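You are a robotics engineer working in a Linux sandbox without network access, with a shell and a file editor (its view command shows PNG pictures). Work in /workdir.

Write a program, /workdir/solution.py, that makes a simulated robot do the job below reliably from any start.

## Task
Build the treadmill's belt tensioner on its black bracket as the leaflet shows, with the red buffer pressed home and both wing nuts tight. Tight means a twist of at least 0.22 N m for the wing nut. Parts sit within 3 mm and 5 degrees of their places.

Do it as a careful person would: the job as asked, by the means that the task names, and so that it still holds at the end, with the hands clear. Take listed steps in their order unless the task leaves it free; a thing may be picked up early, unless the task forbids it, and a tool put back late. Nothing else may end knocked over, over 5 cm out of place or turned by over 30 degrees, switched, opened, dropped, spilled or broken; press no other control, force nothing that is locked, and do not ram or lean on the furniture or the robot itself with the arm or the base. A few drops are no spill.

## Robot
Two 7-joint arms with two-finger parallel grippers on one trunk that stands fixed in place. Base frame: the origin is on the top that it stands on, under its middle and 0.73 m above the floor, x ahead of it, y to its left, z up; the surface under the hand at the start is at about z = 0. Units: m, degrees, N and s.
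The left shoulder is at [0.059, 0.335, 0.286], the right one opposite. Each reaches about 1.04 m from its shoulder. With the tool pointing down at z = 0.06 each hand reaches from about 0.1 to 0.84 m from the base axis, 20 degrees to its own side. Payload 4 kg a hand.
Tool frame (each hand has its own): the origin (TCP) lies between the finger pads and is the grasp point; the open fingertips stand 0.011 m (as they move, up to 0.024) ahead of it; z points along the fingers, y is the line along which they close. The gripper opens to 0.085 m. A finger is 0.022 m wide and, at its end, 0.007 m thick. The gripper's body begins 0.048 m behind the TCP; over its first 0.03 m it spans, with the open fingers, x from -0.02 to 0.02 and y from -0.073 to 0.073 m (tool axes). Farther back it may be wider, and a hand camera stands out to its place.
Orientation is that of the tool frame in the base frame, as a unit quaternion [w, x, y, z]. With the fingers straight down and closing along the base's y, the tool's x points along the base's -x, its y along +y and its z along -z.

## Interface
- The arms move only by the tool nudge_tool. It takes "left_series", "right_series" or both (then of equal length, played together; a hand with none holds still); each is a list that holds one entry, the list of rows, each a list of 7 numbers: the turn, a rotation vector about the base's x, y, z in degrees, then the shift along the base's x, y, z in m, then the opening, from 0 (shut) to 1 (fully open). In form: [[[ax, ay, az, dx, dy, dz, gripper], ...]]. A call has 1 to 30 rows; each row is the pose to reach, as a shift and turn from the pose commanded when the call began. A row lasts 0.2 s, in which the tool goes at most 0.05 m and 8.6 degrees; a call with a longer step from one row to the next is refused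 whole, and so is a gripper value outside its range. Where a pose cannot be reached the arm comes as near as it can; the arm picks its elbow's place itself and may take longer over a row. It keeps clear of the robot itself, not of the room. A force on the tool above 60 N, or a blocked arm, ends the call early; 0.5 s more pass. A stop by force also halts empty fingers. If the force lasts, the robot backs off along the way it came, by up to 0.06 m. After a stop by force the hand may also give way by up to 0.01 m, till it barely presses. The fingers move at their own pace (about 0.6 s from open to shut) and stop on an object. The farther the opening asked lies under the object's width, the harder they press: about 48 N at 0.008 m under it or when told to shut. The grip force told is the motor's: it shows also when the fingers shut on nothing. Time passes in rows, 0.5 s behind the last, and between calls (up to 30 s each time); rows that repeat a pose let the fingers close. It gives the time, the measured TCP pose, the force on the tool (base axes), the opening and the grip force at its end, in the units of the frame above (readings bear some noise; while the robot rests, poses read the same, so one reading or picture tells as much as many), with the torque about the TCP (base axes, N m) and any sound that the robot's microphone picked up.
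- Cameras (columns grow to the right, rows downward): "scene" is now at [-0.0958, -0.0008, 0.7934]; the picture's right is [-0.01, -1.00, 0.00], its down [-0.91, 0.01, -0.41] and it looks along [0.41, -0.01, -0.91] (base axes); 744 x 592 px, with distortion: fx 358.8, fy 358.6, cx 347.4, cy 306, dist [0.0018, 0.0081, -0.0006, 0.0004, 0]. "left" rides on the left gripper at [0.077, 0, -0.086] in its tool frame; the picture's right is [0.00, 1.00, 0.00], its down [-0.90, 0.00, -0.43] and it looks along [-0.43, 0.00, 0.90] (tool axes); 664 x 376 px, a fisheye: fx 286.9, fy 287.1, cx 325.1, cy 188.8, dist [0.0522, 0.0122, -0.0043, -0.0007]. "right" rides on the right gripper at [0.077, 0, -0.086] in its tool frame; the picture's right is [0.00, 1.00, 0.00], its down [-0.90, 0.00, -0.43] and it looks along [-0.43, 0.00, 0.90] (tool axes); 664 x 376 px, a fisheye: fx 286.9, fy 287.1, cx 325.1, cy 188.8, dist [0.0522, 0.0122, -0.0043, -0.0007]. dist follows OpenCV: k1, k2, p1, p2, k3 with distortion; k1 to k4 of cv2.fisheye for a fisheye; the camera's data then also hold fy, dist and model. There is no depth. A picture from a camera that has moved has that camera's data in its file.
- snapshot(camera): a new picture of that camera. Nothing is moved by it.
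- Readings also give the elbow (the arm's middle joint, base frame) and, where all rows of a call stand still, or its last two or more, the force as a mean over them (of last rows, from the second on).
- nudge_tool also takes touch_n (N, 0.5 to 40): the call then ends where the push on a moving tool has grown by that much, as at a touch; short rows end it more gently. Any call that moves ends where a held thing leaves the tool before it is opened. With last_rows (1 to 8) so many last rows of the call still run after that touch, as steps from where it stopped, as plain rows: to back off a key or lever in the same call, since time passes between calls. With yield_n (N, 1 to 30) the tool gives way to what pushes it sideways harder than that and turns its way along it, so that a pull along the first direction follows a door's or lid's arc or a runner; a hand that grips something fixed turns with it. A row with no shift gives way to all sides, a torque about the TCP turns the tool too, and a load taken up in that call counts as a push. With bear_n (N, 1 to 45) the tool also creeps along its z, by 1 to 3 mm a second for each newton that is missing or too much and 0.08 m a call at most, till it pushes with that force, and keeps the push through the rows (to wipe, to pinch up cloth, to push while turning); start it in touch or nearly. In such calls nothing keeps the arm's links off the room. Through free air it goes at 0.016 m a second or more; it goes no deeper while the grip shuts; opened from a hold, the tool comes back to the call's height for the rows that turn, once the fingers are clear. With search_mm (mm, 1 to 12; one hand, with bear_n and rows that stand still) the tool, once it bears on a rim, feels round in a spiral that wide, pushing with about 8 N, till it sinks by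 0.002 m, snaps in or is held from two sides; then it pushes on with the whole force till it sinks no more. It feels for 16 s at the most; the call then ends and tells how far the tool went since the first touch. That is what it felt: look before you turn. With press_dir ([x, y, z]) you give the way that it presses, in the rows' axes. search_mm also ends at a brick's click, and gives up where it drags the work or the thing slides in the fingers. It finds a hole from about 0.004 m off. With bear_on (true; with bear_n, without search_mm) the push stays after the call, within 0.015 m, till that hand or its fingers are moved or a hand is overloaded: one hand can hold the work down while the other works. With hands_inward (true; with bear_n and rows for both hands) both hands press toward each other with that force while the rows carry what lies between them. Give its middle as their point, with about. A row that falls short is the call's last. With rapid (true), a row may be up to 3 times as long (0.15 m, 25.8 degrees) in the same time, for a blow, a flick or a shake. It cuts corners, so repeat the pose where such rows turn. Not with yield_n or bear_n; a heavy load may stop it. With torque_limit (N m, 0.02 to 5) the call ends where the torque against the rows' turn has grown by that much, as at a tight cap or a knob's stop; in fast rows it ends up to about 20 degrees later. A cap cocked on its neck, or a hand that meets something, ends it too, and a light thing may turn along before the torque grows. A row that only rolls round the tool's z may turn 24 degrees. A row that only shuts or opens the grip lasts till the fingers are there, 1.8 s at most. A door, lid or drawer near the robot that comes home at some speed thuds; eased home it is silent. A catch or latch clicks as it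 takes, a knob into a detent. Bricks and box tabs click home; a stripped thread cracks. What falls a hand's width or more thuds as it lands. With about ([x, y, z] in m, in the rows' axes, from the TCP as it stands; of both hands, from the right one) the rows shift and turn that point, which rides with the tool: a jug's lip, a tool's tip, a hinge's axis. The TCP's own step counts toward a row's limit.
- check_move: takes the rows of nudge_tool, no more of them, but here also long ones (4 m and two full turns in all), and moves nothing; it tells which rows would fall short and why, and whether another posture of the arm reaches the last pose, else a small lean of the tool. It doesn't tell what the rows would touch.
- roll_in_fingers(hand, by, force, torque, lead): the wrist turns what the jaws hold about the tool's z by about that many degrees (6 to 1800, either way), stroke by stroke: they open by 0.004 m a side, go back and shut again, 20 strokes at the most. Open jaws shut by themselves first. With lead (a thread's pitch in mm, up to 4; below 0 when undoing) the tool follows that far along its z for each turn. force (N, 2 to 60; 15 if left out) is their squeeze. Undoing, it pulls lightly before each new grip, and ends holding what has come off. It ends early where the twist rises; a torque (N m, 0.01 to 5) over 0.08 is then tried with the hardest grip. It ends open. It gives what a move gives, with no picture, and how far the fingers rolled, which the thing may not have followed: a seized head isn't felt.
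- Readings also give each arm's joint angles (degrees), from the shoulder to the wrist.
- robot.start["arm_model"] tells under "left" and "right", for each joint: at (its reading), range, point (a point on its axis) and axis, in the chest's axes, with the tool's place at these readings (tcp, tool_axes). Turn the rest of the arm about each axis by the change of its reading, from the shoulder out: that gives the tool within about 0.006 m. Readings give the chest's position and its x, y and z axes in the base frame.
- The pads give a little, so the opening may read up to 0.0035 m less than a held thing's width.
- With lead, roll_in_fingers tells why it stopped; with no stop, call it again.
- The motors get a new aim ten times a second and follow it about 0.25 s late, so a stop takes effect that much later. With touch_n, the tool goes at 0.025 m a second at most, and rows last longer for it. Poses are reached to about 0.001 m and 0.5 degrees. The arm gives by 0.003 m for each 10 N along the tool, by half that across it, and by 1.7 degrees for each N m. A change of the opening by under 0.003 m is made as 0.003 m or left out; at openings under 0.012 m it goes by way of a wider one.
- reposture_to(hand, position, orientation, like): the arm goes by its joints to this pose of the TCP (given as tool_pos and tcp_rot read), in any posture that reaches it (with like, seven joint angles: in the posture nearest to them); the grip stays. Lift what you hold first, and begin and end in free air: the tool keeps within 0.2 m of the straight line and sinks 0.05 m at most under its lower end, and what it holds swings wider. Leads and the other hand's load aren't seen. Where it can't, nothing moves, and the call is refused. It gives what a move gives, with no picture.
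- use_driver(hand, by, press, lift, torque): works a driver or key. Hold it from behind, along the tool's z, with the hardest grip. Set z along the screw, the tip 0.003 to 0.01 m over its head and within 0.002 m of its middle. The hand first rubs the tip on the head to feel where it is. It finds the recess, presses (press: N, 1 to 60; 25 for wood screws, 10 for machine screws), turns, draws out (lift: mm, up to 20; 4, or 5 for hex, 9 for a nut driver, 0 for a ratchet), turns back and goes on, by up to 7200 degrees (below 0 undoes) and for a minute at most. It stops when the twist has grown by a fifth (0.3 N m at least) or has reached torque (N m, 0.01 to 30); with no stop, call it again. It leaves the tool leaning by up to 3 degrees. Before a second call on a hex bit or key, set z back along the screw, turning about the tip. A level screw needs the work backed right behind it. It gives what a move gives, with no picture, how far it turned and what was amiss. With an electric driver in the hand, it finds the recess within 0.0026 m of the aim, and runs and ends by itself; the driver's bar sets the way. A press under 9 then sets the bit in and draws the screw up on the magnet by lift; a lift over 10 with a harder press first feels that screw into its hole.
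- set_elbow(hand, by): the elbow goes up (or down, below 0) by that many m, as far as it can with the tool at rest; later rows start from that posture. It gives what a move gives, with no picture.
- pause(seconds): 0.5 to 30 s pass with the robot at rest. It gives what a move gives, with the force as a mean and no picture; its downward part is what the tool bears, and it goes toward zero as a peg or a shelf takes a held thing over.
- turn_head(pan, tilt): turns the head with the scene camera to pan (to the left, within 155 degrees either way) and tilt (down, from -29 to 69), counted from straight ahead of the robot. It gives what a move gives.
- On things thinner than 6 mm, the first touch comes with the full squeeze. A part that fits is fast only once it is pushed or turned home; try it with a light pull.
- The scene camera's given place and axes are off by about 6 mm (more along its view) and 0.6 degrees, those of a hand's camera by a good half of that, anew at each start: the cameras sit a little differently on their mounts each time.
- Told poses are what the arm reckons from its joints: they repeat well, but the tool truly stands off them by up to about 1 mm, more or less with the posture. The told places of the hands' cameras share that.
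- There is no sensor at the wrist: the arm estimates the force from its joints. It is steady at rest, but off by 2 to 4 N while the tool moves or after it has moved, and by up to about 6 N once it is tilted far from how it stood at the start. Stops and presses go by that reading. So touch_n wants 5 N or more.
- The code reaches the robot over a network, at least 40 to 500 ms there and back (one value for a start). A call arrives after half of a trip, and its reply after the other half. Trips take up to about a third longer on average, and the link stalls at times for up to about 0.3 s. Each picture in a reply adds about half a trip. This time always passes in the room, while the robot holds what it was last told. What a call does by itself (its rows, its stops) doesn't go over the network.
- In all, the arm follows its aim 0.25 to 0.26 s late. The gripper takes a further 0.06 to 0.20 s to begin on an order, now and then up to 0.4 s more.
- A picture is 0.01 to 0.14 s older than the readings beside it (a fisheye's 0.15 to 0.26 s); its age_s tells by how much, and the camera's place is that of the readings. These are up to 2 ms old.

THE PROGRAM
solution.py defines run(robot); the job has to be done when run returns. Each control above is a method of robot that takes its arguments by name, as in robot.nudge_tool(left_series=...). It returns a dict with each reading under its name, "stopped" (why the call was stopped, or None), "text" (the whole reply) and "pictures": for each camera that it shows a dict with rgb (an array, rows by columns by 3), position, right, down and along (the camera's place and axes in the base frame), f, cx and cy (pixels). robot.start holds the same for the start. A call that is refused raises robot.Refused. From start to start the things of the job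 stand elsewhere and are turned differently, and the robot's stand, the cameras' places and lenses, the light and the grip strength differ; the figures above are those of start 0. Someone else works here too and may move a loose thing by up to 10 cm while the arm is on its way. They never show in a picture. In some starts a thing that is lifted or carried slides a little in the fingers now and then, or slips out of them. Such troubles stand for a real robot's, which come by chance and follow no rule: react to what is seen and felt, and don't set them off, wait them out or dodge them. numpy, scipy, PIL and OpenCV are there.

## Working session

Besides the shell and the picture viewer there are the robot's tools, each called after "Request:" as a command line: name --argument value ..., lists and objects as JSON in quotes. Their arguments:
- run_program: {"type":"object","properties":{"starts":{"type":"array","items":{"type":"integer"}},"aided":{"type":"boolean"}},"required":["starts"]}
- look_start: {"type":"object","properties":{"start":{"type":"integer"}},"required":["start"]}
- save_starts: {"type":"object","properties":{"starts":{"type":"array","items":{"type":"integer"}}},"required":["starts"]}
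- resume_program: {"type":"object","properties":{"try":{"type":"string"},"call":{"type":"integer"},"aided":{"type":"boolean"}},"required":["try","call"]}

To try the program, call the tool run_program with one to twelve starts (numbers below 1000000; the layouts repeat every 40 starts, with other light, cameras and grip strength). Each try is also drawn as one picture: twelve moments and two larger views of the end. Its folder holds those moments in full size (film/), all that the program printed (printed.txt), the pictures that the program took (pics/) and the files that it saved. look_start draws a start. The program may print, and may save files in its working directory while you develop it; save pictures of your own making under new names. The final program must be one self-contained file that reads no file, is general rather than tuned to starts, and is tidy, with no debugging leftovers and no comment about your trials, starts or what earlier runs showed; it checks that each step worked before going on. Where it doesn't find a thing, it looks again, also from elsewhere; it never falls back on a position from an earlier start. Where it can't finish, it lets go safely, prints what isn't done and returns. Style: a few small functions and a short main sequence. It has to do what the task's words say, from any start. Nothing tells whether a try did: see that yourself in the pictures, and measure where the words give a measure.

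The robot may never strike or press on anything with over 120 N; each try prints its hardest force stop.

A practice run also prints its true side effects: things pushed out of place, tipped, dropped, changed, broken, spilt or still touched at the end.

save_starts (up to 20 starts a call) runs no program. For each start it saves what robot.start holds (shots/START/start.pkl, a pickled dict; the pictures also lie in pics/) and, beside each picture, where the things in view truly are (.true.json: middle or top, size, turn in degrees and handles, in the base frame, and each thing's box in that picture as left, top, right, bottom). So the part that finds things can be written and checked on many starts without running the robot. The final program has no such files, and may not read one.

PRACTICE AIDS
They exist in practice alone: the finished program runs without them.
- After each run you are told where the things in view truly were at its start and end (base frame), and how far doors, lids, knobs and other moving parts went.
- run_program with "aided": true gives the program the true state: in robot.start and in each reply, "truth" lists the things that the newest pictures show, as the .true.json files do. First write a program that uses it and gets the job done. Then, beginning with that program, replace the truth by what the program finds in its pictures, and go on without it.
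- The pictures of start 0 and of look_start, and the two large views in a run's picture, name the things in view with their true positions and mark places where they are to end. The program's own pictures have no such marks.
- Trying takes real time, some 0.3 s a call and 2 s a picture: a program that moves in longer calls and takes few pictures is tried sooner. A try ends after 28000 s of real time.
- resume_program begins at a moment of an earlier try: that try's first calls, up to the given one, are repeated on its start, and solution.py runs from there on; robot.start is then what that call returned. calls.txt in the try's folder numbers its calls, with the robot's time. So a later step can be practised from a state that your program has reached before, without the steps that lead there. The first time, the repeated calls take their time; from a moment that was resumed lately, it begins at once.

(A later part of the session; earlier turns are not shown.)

View /tmp/s.png

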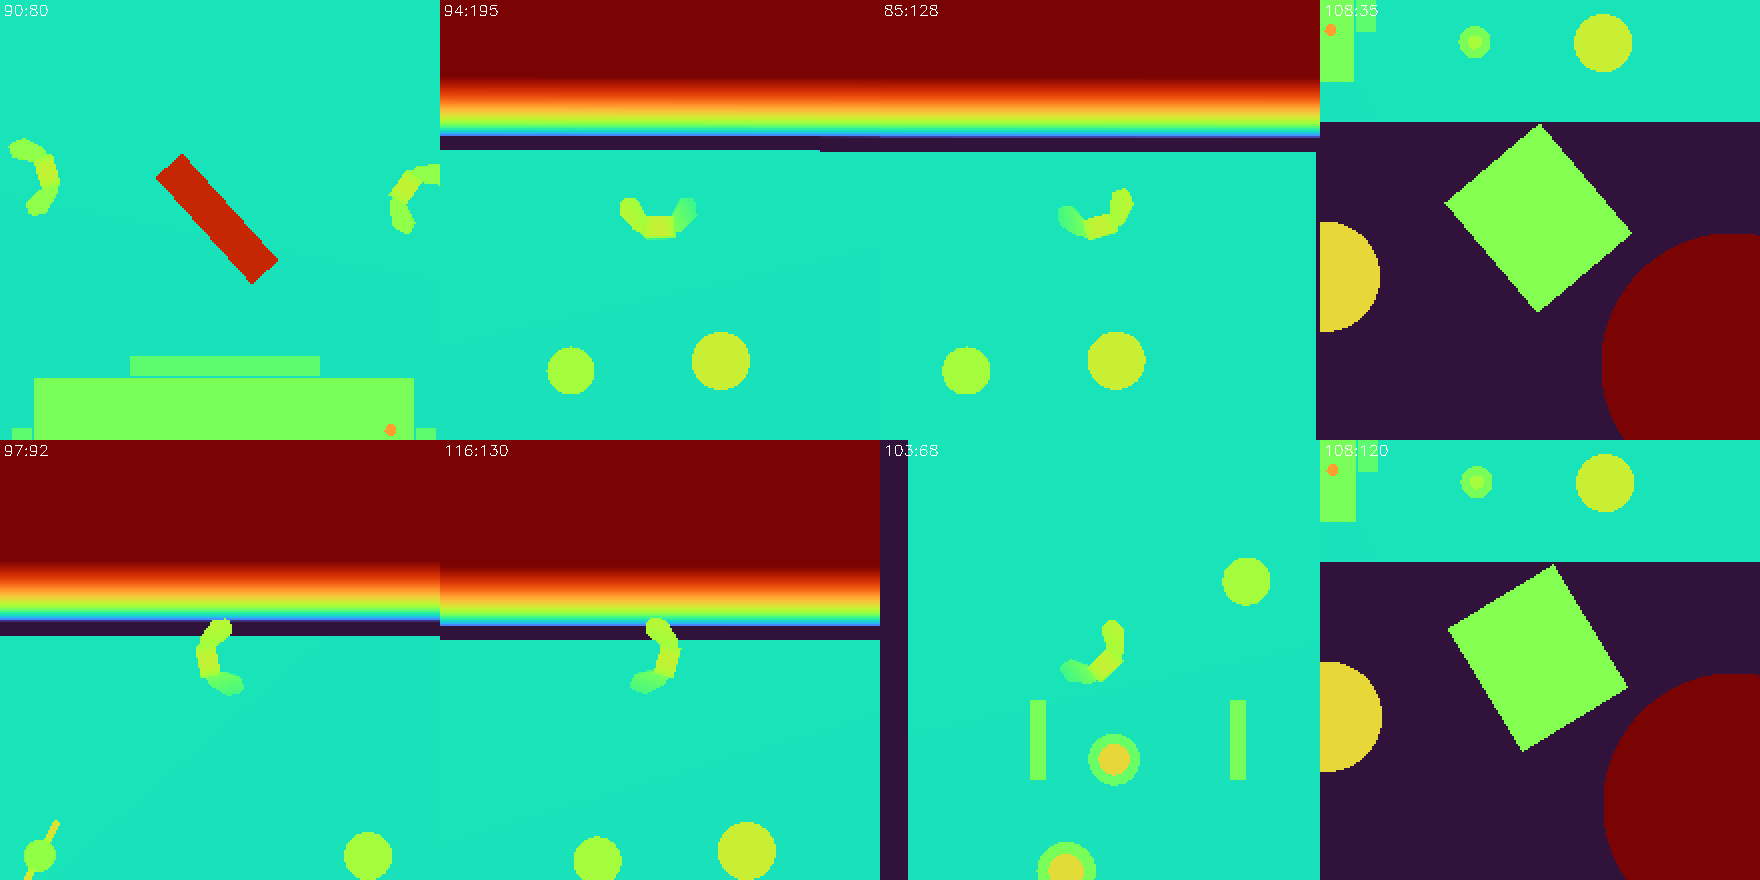

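```bash
cd /workdir && wc -l src/*.py && cat dev/build.sh && cat src/a_geom.py src/b_shapes.py src/c_parts.py
```

```text
  105 src/a_geom.py
  133 src/b_shapes.py
   25 src/c_parts.py
  108 src/d_view.py
   90 src/e_fit.py
   73 src/f_room.py
  177 src/g_hand.py
  177 src/h_find.py
  148 src/i_plan.py
  105 src/j_table.py
   95 src/k_take.py
   94 src/l_place.py
  144 src/m_fasten.py
   35 src/n_main.py
 1509 total
#!/bin/bash
cd /workdir
python3 - "$@" <<'PY'
import sys, glob
parts = [open(f).read().strip('\n') for f in sorted(glob.glob('src/*.py'))]
core = '\n\n\n'.join(parts) + '\n'
open('dev/core.py', 'w').write(core)
open('solution.py', 'w').write(core + ''.join('\n\n' + open(f'dev/{t}.py').read() for t in sys.argv[1:]))
PY
python3 -m py_compile solution.py && wc -l solution.py
"""Builds the treadmill's belt tensioner on its bracket, in the order of the leaflet.

Lengths are in mm and angles in degrees; a pose is a 4 x 4 matrix in the base frame. Parts are found by
fitting their shapes to the pictures of the hand cameras.
"""
import copy
from collections import namedtuple
from functools import cache, cached_property, reduce
from itertools import islice, pairwise, product

import cv2
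import numpy as np
from scipy import ndimage
from scipy.spatial.transform import Rotation


class Trouble(Exception):
    """A step did not work out."""


# ------------------------------------------------------------------------------------------------ poses

def pose(shift=(0, 0, 0), turn=(0, 0, 0)):
    """The pose made of a shift and a rotation vector."""
    T = np.eye(4)
    T[:3, :3], T[:3, 3] = cv2.Rodrigues(np.radians(np.array(turn, float)))[0], shift
    return T


def rot_x(angle):
    return pose(turn=(angle, 0, 0))


def rot_y(angle):
    return pose(turn=(0, angle, 0))


def rot_z(angle):
    return pose(turn=(0, 0, angle))


def lifted(T, height):
    return pose((0, 0, height)) @ T


def placed(T, position):
    """The pose turned like T that stands at the given position."""
    T = T.copy()
    T[:3, 3] = position
    return T


def apply(T, points):
    """The points as seen from outside a pose, or from outside each of a stack of poses."""
    shift = T[..., None, :3, 3] if np.ndim(points) > 1 else T[..., :3, 3]
    return np.asarray(points, float) @ np.swapaxes(T[..., :3, :3], -1, -2) + shift


def chain(*stacks):
    """All products of one pose out of each stack."""
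    return reduce(lambda a, b: (a[:, None] @ b).reshape(-1, 4, 4), (np.reshape(stack, (-1, 4, 4)) for stack in stacks))


def dot(a, b):
    return (a * b).sum(-1)


def norm(v):
    return np.linalg.norm(v, axis=-1)


def unit(v):
    return v / (norm(v)[..., None] + 1e-9)


def angle_between(a, b):
    return np.degrees(np.arccos(np.clip(dot(unit(a), unit(b)), -1, 1)))


def lean_of(tools):
    return angle_between(tools[..., :3, 2], -UP)


def turn_of(R):
    return Rotation.from_matrix(R[:3, :3]).as_rotvec(degrees=True)


def heading(v):
    return np.degrees(np.arctan2(v[1], v[0]))


def wrap(angle):
    return (angle + 180) % 360 - 180


def swing(a, b):
    """The shortest rotation vector that takes direction a to direction b."""
    return unit(np.cross(a, b)) * angle_between(a, b)


inv = np.linalg.inv
UP = np.array([0.0, 0.0, 1.0])
DOWN = rot_y(180)
SIDEWAYS = pose(turn=120 * unit(np.ones(3)))

# ----------------------------------------------------------------------------------------------- shapes

def line(a, b, spacing):
    """Points along a straight edge, and their tangents."""
    along = np.subtract(b, a, dtype=float)
    count = max(2, int(norm(along) / spacing))
    return a + (np.arange(count)[:, None] + 0.5) / count * along, np.tile(unit(along), (count, 1))


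def circle(radius, z, spacing):
    angles = np.linspace(0, 2 * np.pi, max(12, int(2 * np.pi * radius / spacing)), endpoint=False)
    c, s = np.cos(angles), np.sin(angles)
    return np.c_[radius * c, radius * s, z + 0 * c], np.c_[-s, c, 0 * c]


def joined(edges, frame=np.eye(4)):
    points, tangents = (np.vstack(part) for part in zip(*edges))
    return apply(frame, points), tangents @ frame[:3, :3].T


class Cylinder:
    def __init__(self, radius, z0, z1, x=0, y=0):
        self.radius, self.z0, self.z1, self.frame = radius, z0, z1, pose((x, y, 0))
        self.corners = joined([circle(radius, z, radius / 4) for z in (z0, z1)], self.frame)[0]

    def distance(self, points):
        p = points - self.frame[:3, 3]
        return np.maximum(norm(p[..., :2]) - self.radius, np.maximum(self.z0 - p[..., 2], p[..., 2] - self.z1))

    def span(self, points, rays):
        """How far along the rays from the points the solid begins and ends."""
        p, square = points - self.frame[:3, 3], (rays[:, :2] ** 2).sum(1) + 1e-9
        nearest = -(p[:, :2] * rays[:, :2]).sum(1) / square
        half = np.sqrt(np.maximum(nearest ** 2 - ((p[:, :2] ** 2).sum(1) - self.radius ** 2) / square, 0))
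        ends = np.sort([(z - p[:, 2]) / (rays[:, 2] + 1e-9) for z in (self.z0, self.z1)], 0)
        return np.maximum(nearest - half, ends[0]), np.minimum(nearest + half, ends[1])

    def edges(self, eye, spacing):
        """Both rims, and the two lines that bound the mantle as seen from the eye."""
        edges = [circle(self.radius, z, spacing) for z in (self.z0, self.z1)]
        x, y, _ = eye - self.frame[:3, 3]
        if np.hypot(x, y) > self.radius:
            for side in (-1, 1):
                angle = np.arctan2(y, x) + side * np.arccos(self.radius / np.hypot(x, y))
                foot = self.radius * np.array([np.cos(angle), np.sin(angle), 0])
                edges.append(line(foot + self.z0 * UP, foot + self.z1 * UP, spacing))
        return joined(edges, self.frame)


class Prism:
    """A convex outline, given counterclockwise, drawn out from z0 to z1 of a frame."""

    def __init__(self, outline, z0, z1, frame=np.eye(4)):
        self.low, self.high = (apply(frame, [(x, y, z) for x, y in outline]) for z in (z0, z1))
        self.corners = np.vstack([self.low, self.high])
        up = frame[:3, 2]
        self.normals = np.vstack([unit(np.cross(np.roll(self.low, -1, 0) - self.low, up)), -up, up])
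        self.offsets = (self.normals * np.vstack([self.low, self.low[0], self.high[0]])).sum(1)
        self.lines = {}

    def distance(self, points):
        return (points @ self.normals.T - self.offsets).max(-1)

    def span(self, points, rays):
        slopes = rays @ self.normals.T + 1e-9
        crossings = (self.offsets - points @ self.normals.T) / slopes
        return np.where(slopes < 0, crossings, -1e9).max(1), np.where(slopes > 0, crossings, 1e9).min(1)

    def edges(self, eye, spacing):
        if spacing not in self.lines:
            ends = [*zip(self.low, np.roll(self.low, -1, 0)), *zip(self.high, np.roll(self.high, -1, 0))]
            ends += zip(self.low, self.high) if len(self.low) == 4 else []
            self.lines[spacing] = joined([line(a, b, spacing) for a, b in ends])
        return self.lines[spacing]


def box(x0, x1, y0, y1, z0, z1, frame=np.eye(4)):
    return Prism([(x0, y0), (x1, y0), (x1, y1), (x0, y1)], z0, z1, frame)


class Shape:
    """Solids less their bores. Marks are circles (radius, z) on the surface; sides that mirror show no edges."""

    def __init__(self, solids, bores=(), marks=(), spacing=1.5, mirrors=False):
        self.solids, self.bores, self.marks, self.spacing, self.mirrors = solids, bores, marks, spacing, mirrors
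        self.corners = np.vstack([solid.corners for solid in solids])
        self.middle = (self.corners.min(0) + self.corners.max(0)) / 2
        self.radius = norm(self.corners - self.middle).max()

    def distance(self, points):
        return np.min([solid.distance(points) for solid in self.solids], 0)

    @cached_property
    def points(self):
        """Points spread through the whole shape."""
        lattice = np.array(list(product(*np.linspace(self.corners.min(0), self.corners.max(0), 12).T)))
        return np.vstack([self.corners[::2], lattice[self.distance(lattice) < 0.1]])

    def hides(self, points, eye):
        """Which of the points cannot be seen from the eye."""
        rays = unit(eye - points)
        hollows, through = [bore.span(points, rays) for bore in self.bores], 0
        for solid in self.solids:
            begin, end = solid.span(points, rays)
            begin, end = np.maximum(begin, 0), np.minimum(end, norm(eye - points))
            through = through + np.maximum(end - begin, 0)
            for a, b in hollows:
                through = through - np.maximum(np.minimum(end, b) - np.maximum(begin, a), 0)
        return through > 0.3

    def edges(self, eye):
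        """The points of the edges that can be seen from the eye, and their tangents."""
        points, tangents = joined([solid.edges(eye, self.spacing) for solid in (*self.solids, *self.bores)]
                                  + [circle(radius, z, self.spacing) for radius, z in self.marks])
        keep = ~self.hides(points, eye)
        for bore in self.bores:
            keep &= bore.distance(points) > -0.1
        if self.mirrors and abs(unit(eye - self.middle)[2]) > 0.5:
            keep &= (points - self.middle)[:, 2] * np.sign((eye - self.middle)[2]) > self.middle[2] - 0.1
        return points[keep], tangents[keep]


class Group:
    """Placed shapes that move as one, taken in the frame of a pose."""

    def __init__(self, things, frame):
        self.members = [(shape, inv(frame) @ T) for shape, T in things]
        self.middle = self.members[0][0].middle

    def edges(self, eye):
        points, tangents = joined([joined([shape.edges(apply(inv(T), eye))], T) for shape, T in self.members])
        keep = ~np.any([shape.hides(apply(inv(T), points), apply(inv(T), eye)) for shape, T in self.members], 0)
        return points[keep], tangents[keep]
# ------------------------------------------------------------------------------------------------ parts

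WING = [(7.3, 1.7), (12, 3.4), (19.6, 11.2), (19.1, 17.6), (17.2, 20), (11.6, 19.3), (7.3, 11.3)]
SHAPES = {
    "bush": Shape([Cylinder(14.7, 0, 8), Cylinder(8.8, 8, 21.6)], [Cylinder(5.5, 0, 21.6)]),
    "buffer": Shape([Cylinder(12.9, 0, 7), Cylinder(7.8, 7, 22.3)], [Cylinder(4.3, 0, 22.3)]),
    "arm": Shape([box(-20, 115, -18, 18, 0, 12), Cylinder(5, 12, 52, x=95), Cylinder(4, 52, 74, x=95)],
                 [Cylinder(9.6, 0, 12), Cylinder(8.65, 0, 12, x=50)], spacing=2.5),
    "washer": Shape([Cylinder(12, 0, 4)], [Cylinder(4.8, 0, 4)], mirrors=True),
    "nut": Shape([Cylinder(8, 0, 10)] + [Prism(WING, -1.75, 1.75, rot_z(a) @ rot_x(90)) for a in (0, 180)],
                 [Cylinder(4.5, 0, 10)], spacing=1.2),
    "spacer": Shape([Cylinder(9, 0, 12)], [Cylinder(5.7, 0, 12)], spacing=1.2),
    "bearing": Shape([Cylinder(14.5, 0, 9)], [Cylinder(5.6, 0, 9)], list(product((7.5, 12.7), (0, 9))), mirrors=True),
    "pulley": Shape([Cylinder(27.5, 0, 2.5), Cylinder(24, 2.5, 25.5), Cylinder(27.5, 25.5, 28)],
                    [Cylinder(15.5, 0, 9), Cylinder(8, 9, 19), Cylinder(15.5, 19, 28)], spacing=2.5),
    "guide": Shape([box(-9, 9, -36, 36, 0, 62)], [Cylinder(3.4, 0, 26, y=y) for y in (-24, 24)], spacing=2.5),
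    "bracket": Shape([Cylinder(5, 0, 20), Cylinder(4, 20, 43), Cylinder(4, 0, 21, x=50), box(85.5, 110.5, -15, 15, 0, 8),
                      Cylinder(3, 0, 25, x=138, y=24), Cylinder(3, 0, 25, x=138, y=-24)]),
}
PLATE = Shape([box(-40, 150, -50, 50, -8, 0)], spacing=5)
BOARD = Shape([box(-265, 375, -70, 240, -17, -8), *(box(x - 4, x + 4, 30, 70, -8, 0) for x in (-100, -200)),
               *(box(7.5, 102.5, y - 5, y + 5, -8, -2) for y in (-56, 56)),
               *(box(x - 5, x + 5, -25, 25, -8, -2) for x in (-46, 156)),
               *(Cylinder(radius, z0, z1, x, y) for x, y in ((-95, 130), (200, 130), (275, 135), (275, -30), (210, -30))
                 for radius, z0, z1 in ((8, -8, 0), (3.5, 0, 4)))], spacing=5)
```

```bash
cd /workdir && cat src/d_view.py src/e_fit.py src/f_room.py
```

```text
# --------------------------------------------------------------------------------------------- pictures

MOUNT = pose((76.8, 0, -85.6), (0, -25.48, 0)) @ rot_z(90)
OPEN = 85.3


def fingertip(gap):
    """How far the fingertips stand ahead of the TCP."""
    return np.sqrt(57.1 ** 2 - (gap / 2 - 4.9) ** 2) - 32.7


def fingers(gap):
    """The shape of the fingers, as far as they are in their camera's way."""
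    y, z = gap / 2, fingertip(gap)
    outlines = [(12, [(y - 0.5, z + 1), (y - 0.5, z - 38), (y + 9.5, z - 38), (y + 9.5, z + 1)]),
                (15, [(y + 4, z - 8), (y + 4, z - 58), (y + 34, z - 58), (y + 30, z - 44), (y + 14, z - 8)]),
                (21, [(y + 10, z - 37), (y + 1, z - 40), (5, -76), (60, -90), (y + 32, z - 50)])]
    return Shape([Prism(outline, -half, half, rot_z(a) @ SIDEWAYS) for half, outline in outlines for a in (0, 180)])


class View:
    """A picture of a hand's fisheye camera, with that hand's pose and the things that may block its sight."""

    def __init__(self, picture, gap, mount=MOUNT):
        told = pose(np.multiply(picture["position"], 1000))
        told[:3, :3] = Rotation.from_matrix(np.c_[picture["right"], picture["down"], picture["along"]]).as_matrix()
        self.tool, self.mount = told @ inv(MOUNT), mount
        self.blockers = [(fingers(gap), self.tool)]
        self.rgb, self.balance = picture["rgb"].astype(np.float32) / 255, np.float32(1)
        self.focal = np.array([picture["f"], picture["fy"]])
        self.centre = np.array([picture["cx"], picture["cy"]]) - 0.5
        self.bend = np.r_[picture["dist"][::-1], 1]

    def from_hand(self):
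        """The same picture, placed in the tool frame."""
        view = copy.copy(self)
        view.tool, view.blockers = np.eye(4), [(shape, inv(self.tool) @ T) for shape, T in self.blockers]
        return view

    def among(self, things):
        """The same picture, with more things that may block its sight."""
        view = copy.copy(self)
        view.blockers = self.blockers + list(things)
        return view

    @property
    def eye(self):
        return apply(self.tool, self.mount[:3, 3])

    def project(self, points):
        p = (points - self.eye) @ (self.tool @ self.mount)[:3, :3]
        off = norm(p[..., :2]) + 1e-9
        angle = np.minimum(np.arctan2(off, p[..., 2]), 1.5)
        return p[..., :2] * (angle * np.polyval(self.bend, angle ** 2) / off)[..., None] * self.focal + self.centre

    def slopes(self, points):
        """By how many pixels each point moves for a mm along x, y and z."""
        return self.project(points[..., None, :] + np.eye(3)) - self.project(points)[..., None, :]

    def shows(self, points):
        pixels = self.project(points)
        seen = (pixels > 3).all(1) & (pixels < np.subtract(self.rgb.shape[1::-1], 4)).all(1)
        seen &= norm(pixels - self.centre) < 1.1 * self.focal[0]
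        for shape, T in self.blockers:
            centre = apply(T, shape.middle) - self.eye
            behind = seen & (norm(np.cross(unit(points - self.eye), centre)) < shape.radius)
            if behind.any():
                seen[behind] = ~shape.hides(apply(inv(T), points[behind]), apply(inv(T), self.eye))
        return seen

    def colours(self, points):
        """The picture's colours where the points lie."""
        return cv2.remap(self.rgb, np.float32(self.project(points)[None]), None, cv2.INTER_LINEAR)[0]

    def unblocked(self):
        """Which pixels show something other than the blockers."""
        mask = np.ones(self.rgb.shape[:2], np.uint8)
        for shape, T in self.blockers:
            for solid in shape.solids:
                cv2.fillConvexPoly(mask, cv2.convexHull(np.int32(self.project(apply(T, solid.corners)) + 0.5)), 0)
        return cv2.erode(mask, np.ones((3, 3)), borderValue=0)

    def outline(self, shape, T):
        """The edge points of a shape that should show, their pixels, and the normals to the edges there."""
        points, tangents = joined([shape.edges(apply(inv(T), self.eye))], T)
        seen = self.shows(points)
        pixels = self.project(points[seen])
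        along = unit(self.project(points[seen] + 0.1 * tangents[seen]) - pixels)
        return points[seen], pixels, np.c_[-along[:, 1], along[:, 0]]

    def nearest_edges(self, pixels, normals, width):
        """How far along each normal the picture's best edge lies, and how clear it is (0 to 1)."""
        steps = np.arange(-int(2 * width) - 3, int(2 * width) + 4) / 2
        across, aside = pixels[:, None] + normals[:, None] * steps[:, None], normals[:, None, ::-1] * (-1, 1)
        profile = sum(cv2.remap(self.rgb, np.float32(across + k * aside), None, cv2.INTER_CUBIC) for k in (-1, 0, 1))
        slope, steps = norm(profile[:, 4:] + profile[:, 3:-1] - profile[:, 1:-3] - profile[:, :-4]) / 6, steps[3:-3]
        before, here, after = slope[:, :-2], slope[:, 1:-1], slope[:, 2:]
        merit = np.sqrt(here) * (here >= np.maximum(before, after)) * np.exp(-(steps / width) ** 2)
        best = np.arange(len(pixels)), merit.argmax(1)
        fine = 0.25 * (before - after)[best] / np.minimum((before - 2 * here + after)[best], -1e-6)
        return steps[best[1]] + fine.clip(-0.5, 0.5), np.clip(here[best] / 0.1 - 0.2, 0, 1) * (merit[best] > 0)

    @cached_property
    def edge_maps(self):
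        """For eight directions, how clear an edge across that direction each pixel is."""
        dx, dy = (cv2.Sobel(cv2.GaussianBlur(self.rgb, (0, 0), 0.7), -1, *order) / 4 for order in ((1, 0), (0, 1)))
        slopes = np.array([norm(dx * np.cos(a) + dy * np.sin(a)) for a in np.pi / 8 * np.arange(8)], np.float32)
        return np.maximum(slopes - 1.3 * np.roll(slopes, 4, 0) - 0.008, 0) / (slopes + 0.04)
# ---------------------------------------------------------------------------------------------- fitting

FREE, LEVEL = (20, 20, 2, 20, 20, 20), (20, 20, 2, 0.02, 0.02, 20)


def refine(shape, start, views, spread=FREE, widths=(4, 3, 2, 2, 1.5, 1.5)):
    """Moves a shape till its edges lie on those of the pictures; the spread says how far it may shift and turn."""
    T, moved, stiffness = start, np.zeros(6), np.diag(1 / np.square(spread))
    for width in widths:
        middle, rows = apply(T, shape.middle), []
        for view in views:
            points, pixels, normals = view.outline(shape, T)
            if len(points):
                pull = (view.slopes(points) * normals[:, None]).sum(2)
                rows.append(np.c_[pull, np.radians(np.cross(points - middle, pull)),
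                                  np.transpose(view.nearest_edges(pixels, normals, width))])
        if not rows:
            break
        slopes, offsets, clarity = (np.squeeze(part) for part in np.hsplit(np.vstack(rows), [6, 7]))
        step = np.zeros(6)
        for _ in range(4):
            weighted = slopes.T * clarity / (1 + (3 * (offsets - slopes @ step) / width) ** 2) / 2
            step = np.linalg.solve(weighted @ slopes + stiffness, weighted @ offsets - stiffness @ moved)
        T, moved = pose(middle + step[:3], step[3:]) @ pose(-middle) @ T, moved + step
    return T


def agreement(shape, T, views):
    """The share of a shape's edges that the pictures show where they should be."""
    hits = [np.zeros(5)]
    for view in views:
        _, pixels, normals = view.outline(shape, T)
        if len(pixels):
            offsets, clarity = view.nearest_edges(pixels, normals, 2)
            hits.append(np.minimum(2 * clarity, 1) * np.exp(-(offsets / 1.2) ** 2))
    return np.concatenate(hits).mean()


class OpenFingers:
    """Edges of the open gripper that its camera sees, in the tool frame."""

    middle = MOUNT[:3, 3]
    lines = [(10.8, 50.2, 8.7, 10.1, 43.75, 9.7), (7.8, 42.65, 11.45, -4.9, 42.65, 11.45),
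             (-10.6, 42.65, 6, -10.65, 42.65, -24.5), (7.5, 55.8, -10.1, 7.55, 55.8, -21.4),
             (7.9, 66.3, -33.2, 7.9, 61.1, -31.3), (17.3, 29.15, -48.95, 17.5, 23.75, -55.3),
             (10.75, 13.3, -48.15, 11.35, 7.75, -48.45), (11.35, 49.2, 1, 11.5, 49.05, -22.8),
             (11.5, 43.9, 9.5, 11.6, 43.9, -22.6), (11.9, 49.8, -26.65, 11.45, 46.1, -26.1)]

    def edges(self, eye):
        return joined([line(*np.reshape(ends, (2, 3)) * (1, side, 1), 1) for ends in self.lines for side in (-1, 1)])


def shift_scores(view, shape, T, shifts, maps):
    """How well the edges of a shape meet those of a picture, for each of many small shifts of its pose."""
    points, pixels, normals = view.outline(shape, T)
    if len(points) < 10:
        return np.zeros(len(shifts))
    some = np.linspace(0, len(points) - 1, min(len(points), 120)).astype(int)
    ways = np.round(np.arctan2(normals[some, 1], normals[some, 0]) * 8 / np.pi).astype(int) % 8
    moves = np.round(shifts @ view.slopes(points.mean(0))).astype(int)
    low, high = moves.min(0), moves.max(0) + 1
    width, height = high - low
    corners = np.clip(np.round(pixels[some]).astype(int) + low + 64, 0, np.subtract(maps.shape[:0:-1], high - low))
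    scores = sum(maps[way, y:y + height, x:x + width] for way, (x, y) in zip(ways, corners))
    return scores[moves[:, 1] - low[1], moves[:, 0] - low[0]] / len(some)


def scan(shape, guesses, views, reach, blur, spread=FREE, keep=5):
    """Shifts each guessed pose about within reach, refines the best ones and gives the one that agrees most."""
    step = max(0.5, max(reach) / 14)
    shifts = np.array(list(product(*(step * np.arange(-int(r / step), int(r / step) + 1) for r in reach))))
    maps = [np.pad(ndimage.gaussian_filter(view.edge_maps, (0, blur, blur)), ((0, 0), (64, 64), (64, 64)))
            for view in views]
    ranked = []
    for T in guesses:
        scores = sum(shift_scores(view, shape, T, shifts, m) for view, m in zip(views, maps))
        ranked.append((scores.max(), pose(shifts[scores.argmax()]) @ T))
    ranked.sort(key=lambda entry: -entry[0])
    fits = [refine(shape, T, views, spread, (3 * blur, 2 * blur, 3, 2, 2, 1.5, 1.5)) for _, T in ranked[:keep]]
    return max(((T, agreement(shape, T, views)) for T in fits), key=lambda entry: entry[1])


def find_mount(views):
    """How a camera truly sits on its hand, from where it sees the open finger pads."""
    views = [view.from_hand() for view in views]
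    for view in views:
        view.blockers = []
    guesses = [pose((x, 0, z)) for x in range(-9, 10, 3) for z in range(-14, 15)]
    seen, _ = scan(OpenFingers(), guesses, views, (2, 8, 0), 1, (4, 3, 4, 0.25, 0.25, 0.25))
    return inv(seen) @ MOUNT
# -------------------------------------------------------------------------------------------- free space

PLAY = 14
WALL = Shape([Prism([(247, -17), (450, -17), (450, 255), (345, 255)], -700, 800, SIDEWAYS)])
TRUNK = Shape([Cylinder(52, 0, 62), box(-120, 65, -30, 30, 0, 122), Cylinder(24, 0, 900),
               Cylinder(66, 0, 900, 59, 335), Cylinder(66, 0, 900, 59, -335)])


def plate_points(outline, levels, spacing):
    """Points over a plate of each finger, from its outline (y, z) and some levels of x."""
    rim = np.vstack([np.linspace(a, b, 2 + int(norm(np.subtract(b, a)) / spacing)) for a, b in pairwise(outline)])
    return np.array([(x, side * y, z) for x in levels for side in (-1, 1) for y, z in np.unique(rim, axis=0)])


@cache
def hull(gap):
    """Points over the fingers, and over the rest of the hand with its wrist and camera, in the tool frame."""
    y, z = gap / 2, fingertip(gap)
    pads = plate_points([(y, z - 37), (y, z), (y + 8, z), (y + 8, z - 20)], np.linspace(-11, 11, 5), 5)
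    knuckles = plate_points([(y + 14, z - 20), (y + 14, z - 32), (y + 26, z - 43), (y + 26, z - 55)], (-9, 0, 9), 6)
    links = plate_points([(0, -50), (13, -50), (y + 7, z - 39), (y + 26, z - 50), (68, -80)], (-19, 0, 19), 12)
    camera = list(product((58, 80, 102), np.linspace(-50, 50, 7), (-80, -120)))
    rings = [circle(38 if depth < 130 else 47, -depth, 15)[0] for depth in range(65, 360, 20)]
    return np.vstack([pads, knuckles]), np.vstack([links, camera, *rings])


def closing_fingers(width):
    """Points over the way that the fingers go as they close on a thing, short of the thing itself."""
    return np.vstack([hull(gap)[0] + (fingertip(width) - fingertip(gap)) * UP for gap in (width + 10, min(width + PLAY, OPEN))])


class Relief:
    """How high things stand at each place of the table, on a grid of 1 mm."""

    corner, size = np.array([-300, -950]), (1200, 1900)

    def __init__(self, things, ground=None):
        self.heights = ground.heights.copy() if ground else np.zeros(self.size, np.float32)
        self.widened = {}
        for shape, T in things:
            for solid in shape.solids:
                cells = self.cells(apply(T, solid.corners))
                area = tuple(slice(axis.min(), axis.max() + 1) for axis in cells)
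                feet = np.moveaxis(np.mgrid[area], 0, -1).reshape(-1, 2) + self.corner
                begin, end = solid.span(apply(inv(T), np.c_[feet, 0 * feet[:, 0]]), T[2:3, :3])
                tops = np.where(end > begin, end, 0).reshape(self.heights[area].shape)
                self.heights[area] = np.maximum(self.heights[area], tops)

    def cells(self, points):
        return tuple((points[..., k] - self.corner[k] + 0.5).astype(int).clip(0, self.size[k] - 1) for k in (0, 1))

    def room(self, poses, points, margin):
        """For each pose, how far its points stay above everything that stands within a margin around them."""
        if margin not in self.widened:
            disc = cv2.getStructuringElement(cv2.MORPH_ELLIPSE, (2 * margin + 1,) * 2)
            self.widened[margin] = cv2.dilate(self.heights, disc)
        points = apply(np.asarray(poses), points)
        return (points[..., 2] - self.widened[margin][self.cells(points)]).min(-1)

    def crowding(self, tools, width):
        """For each pose of a hand that grips or lets go, a cost for being close to things; infinite if it touches."""
        near, far = closing_fingers(width), hull(width)[1]
        costs = np.where(self.room(tools, near, 2) > 0, 0, np.inf)
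        free = np.isfinite(costs)
        tools = tools[free]
        around = self.room(tools, far, 14)
        costs[free] = (np.where((self.room(tools, far, 7) > 3) & (around > -150), 0, np.inf) + 6 * (around < 12)
                       + 6 * (self.room(tools, near, 4) < 0) + 2 * (self.room(tools, near, 7) < 0))
        return costs

    def is_well_clear(self, tools, points):
        """Whether the points of a hand keep a good distance, also from things that may have been moved."""
        return (self.room(tools, points, 14) > 15) & (apply(np.asarray(tools), points)[..., 2].min(-1) > 95)
```

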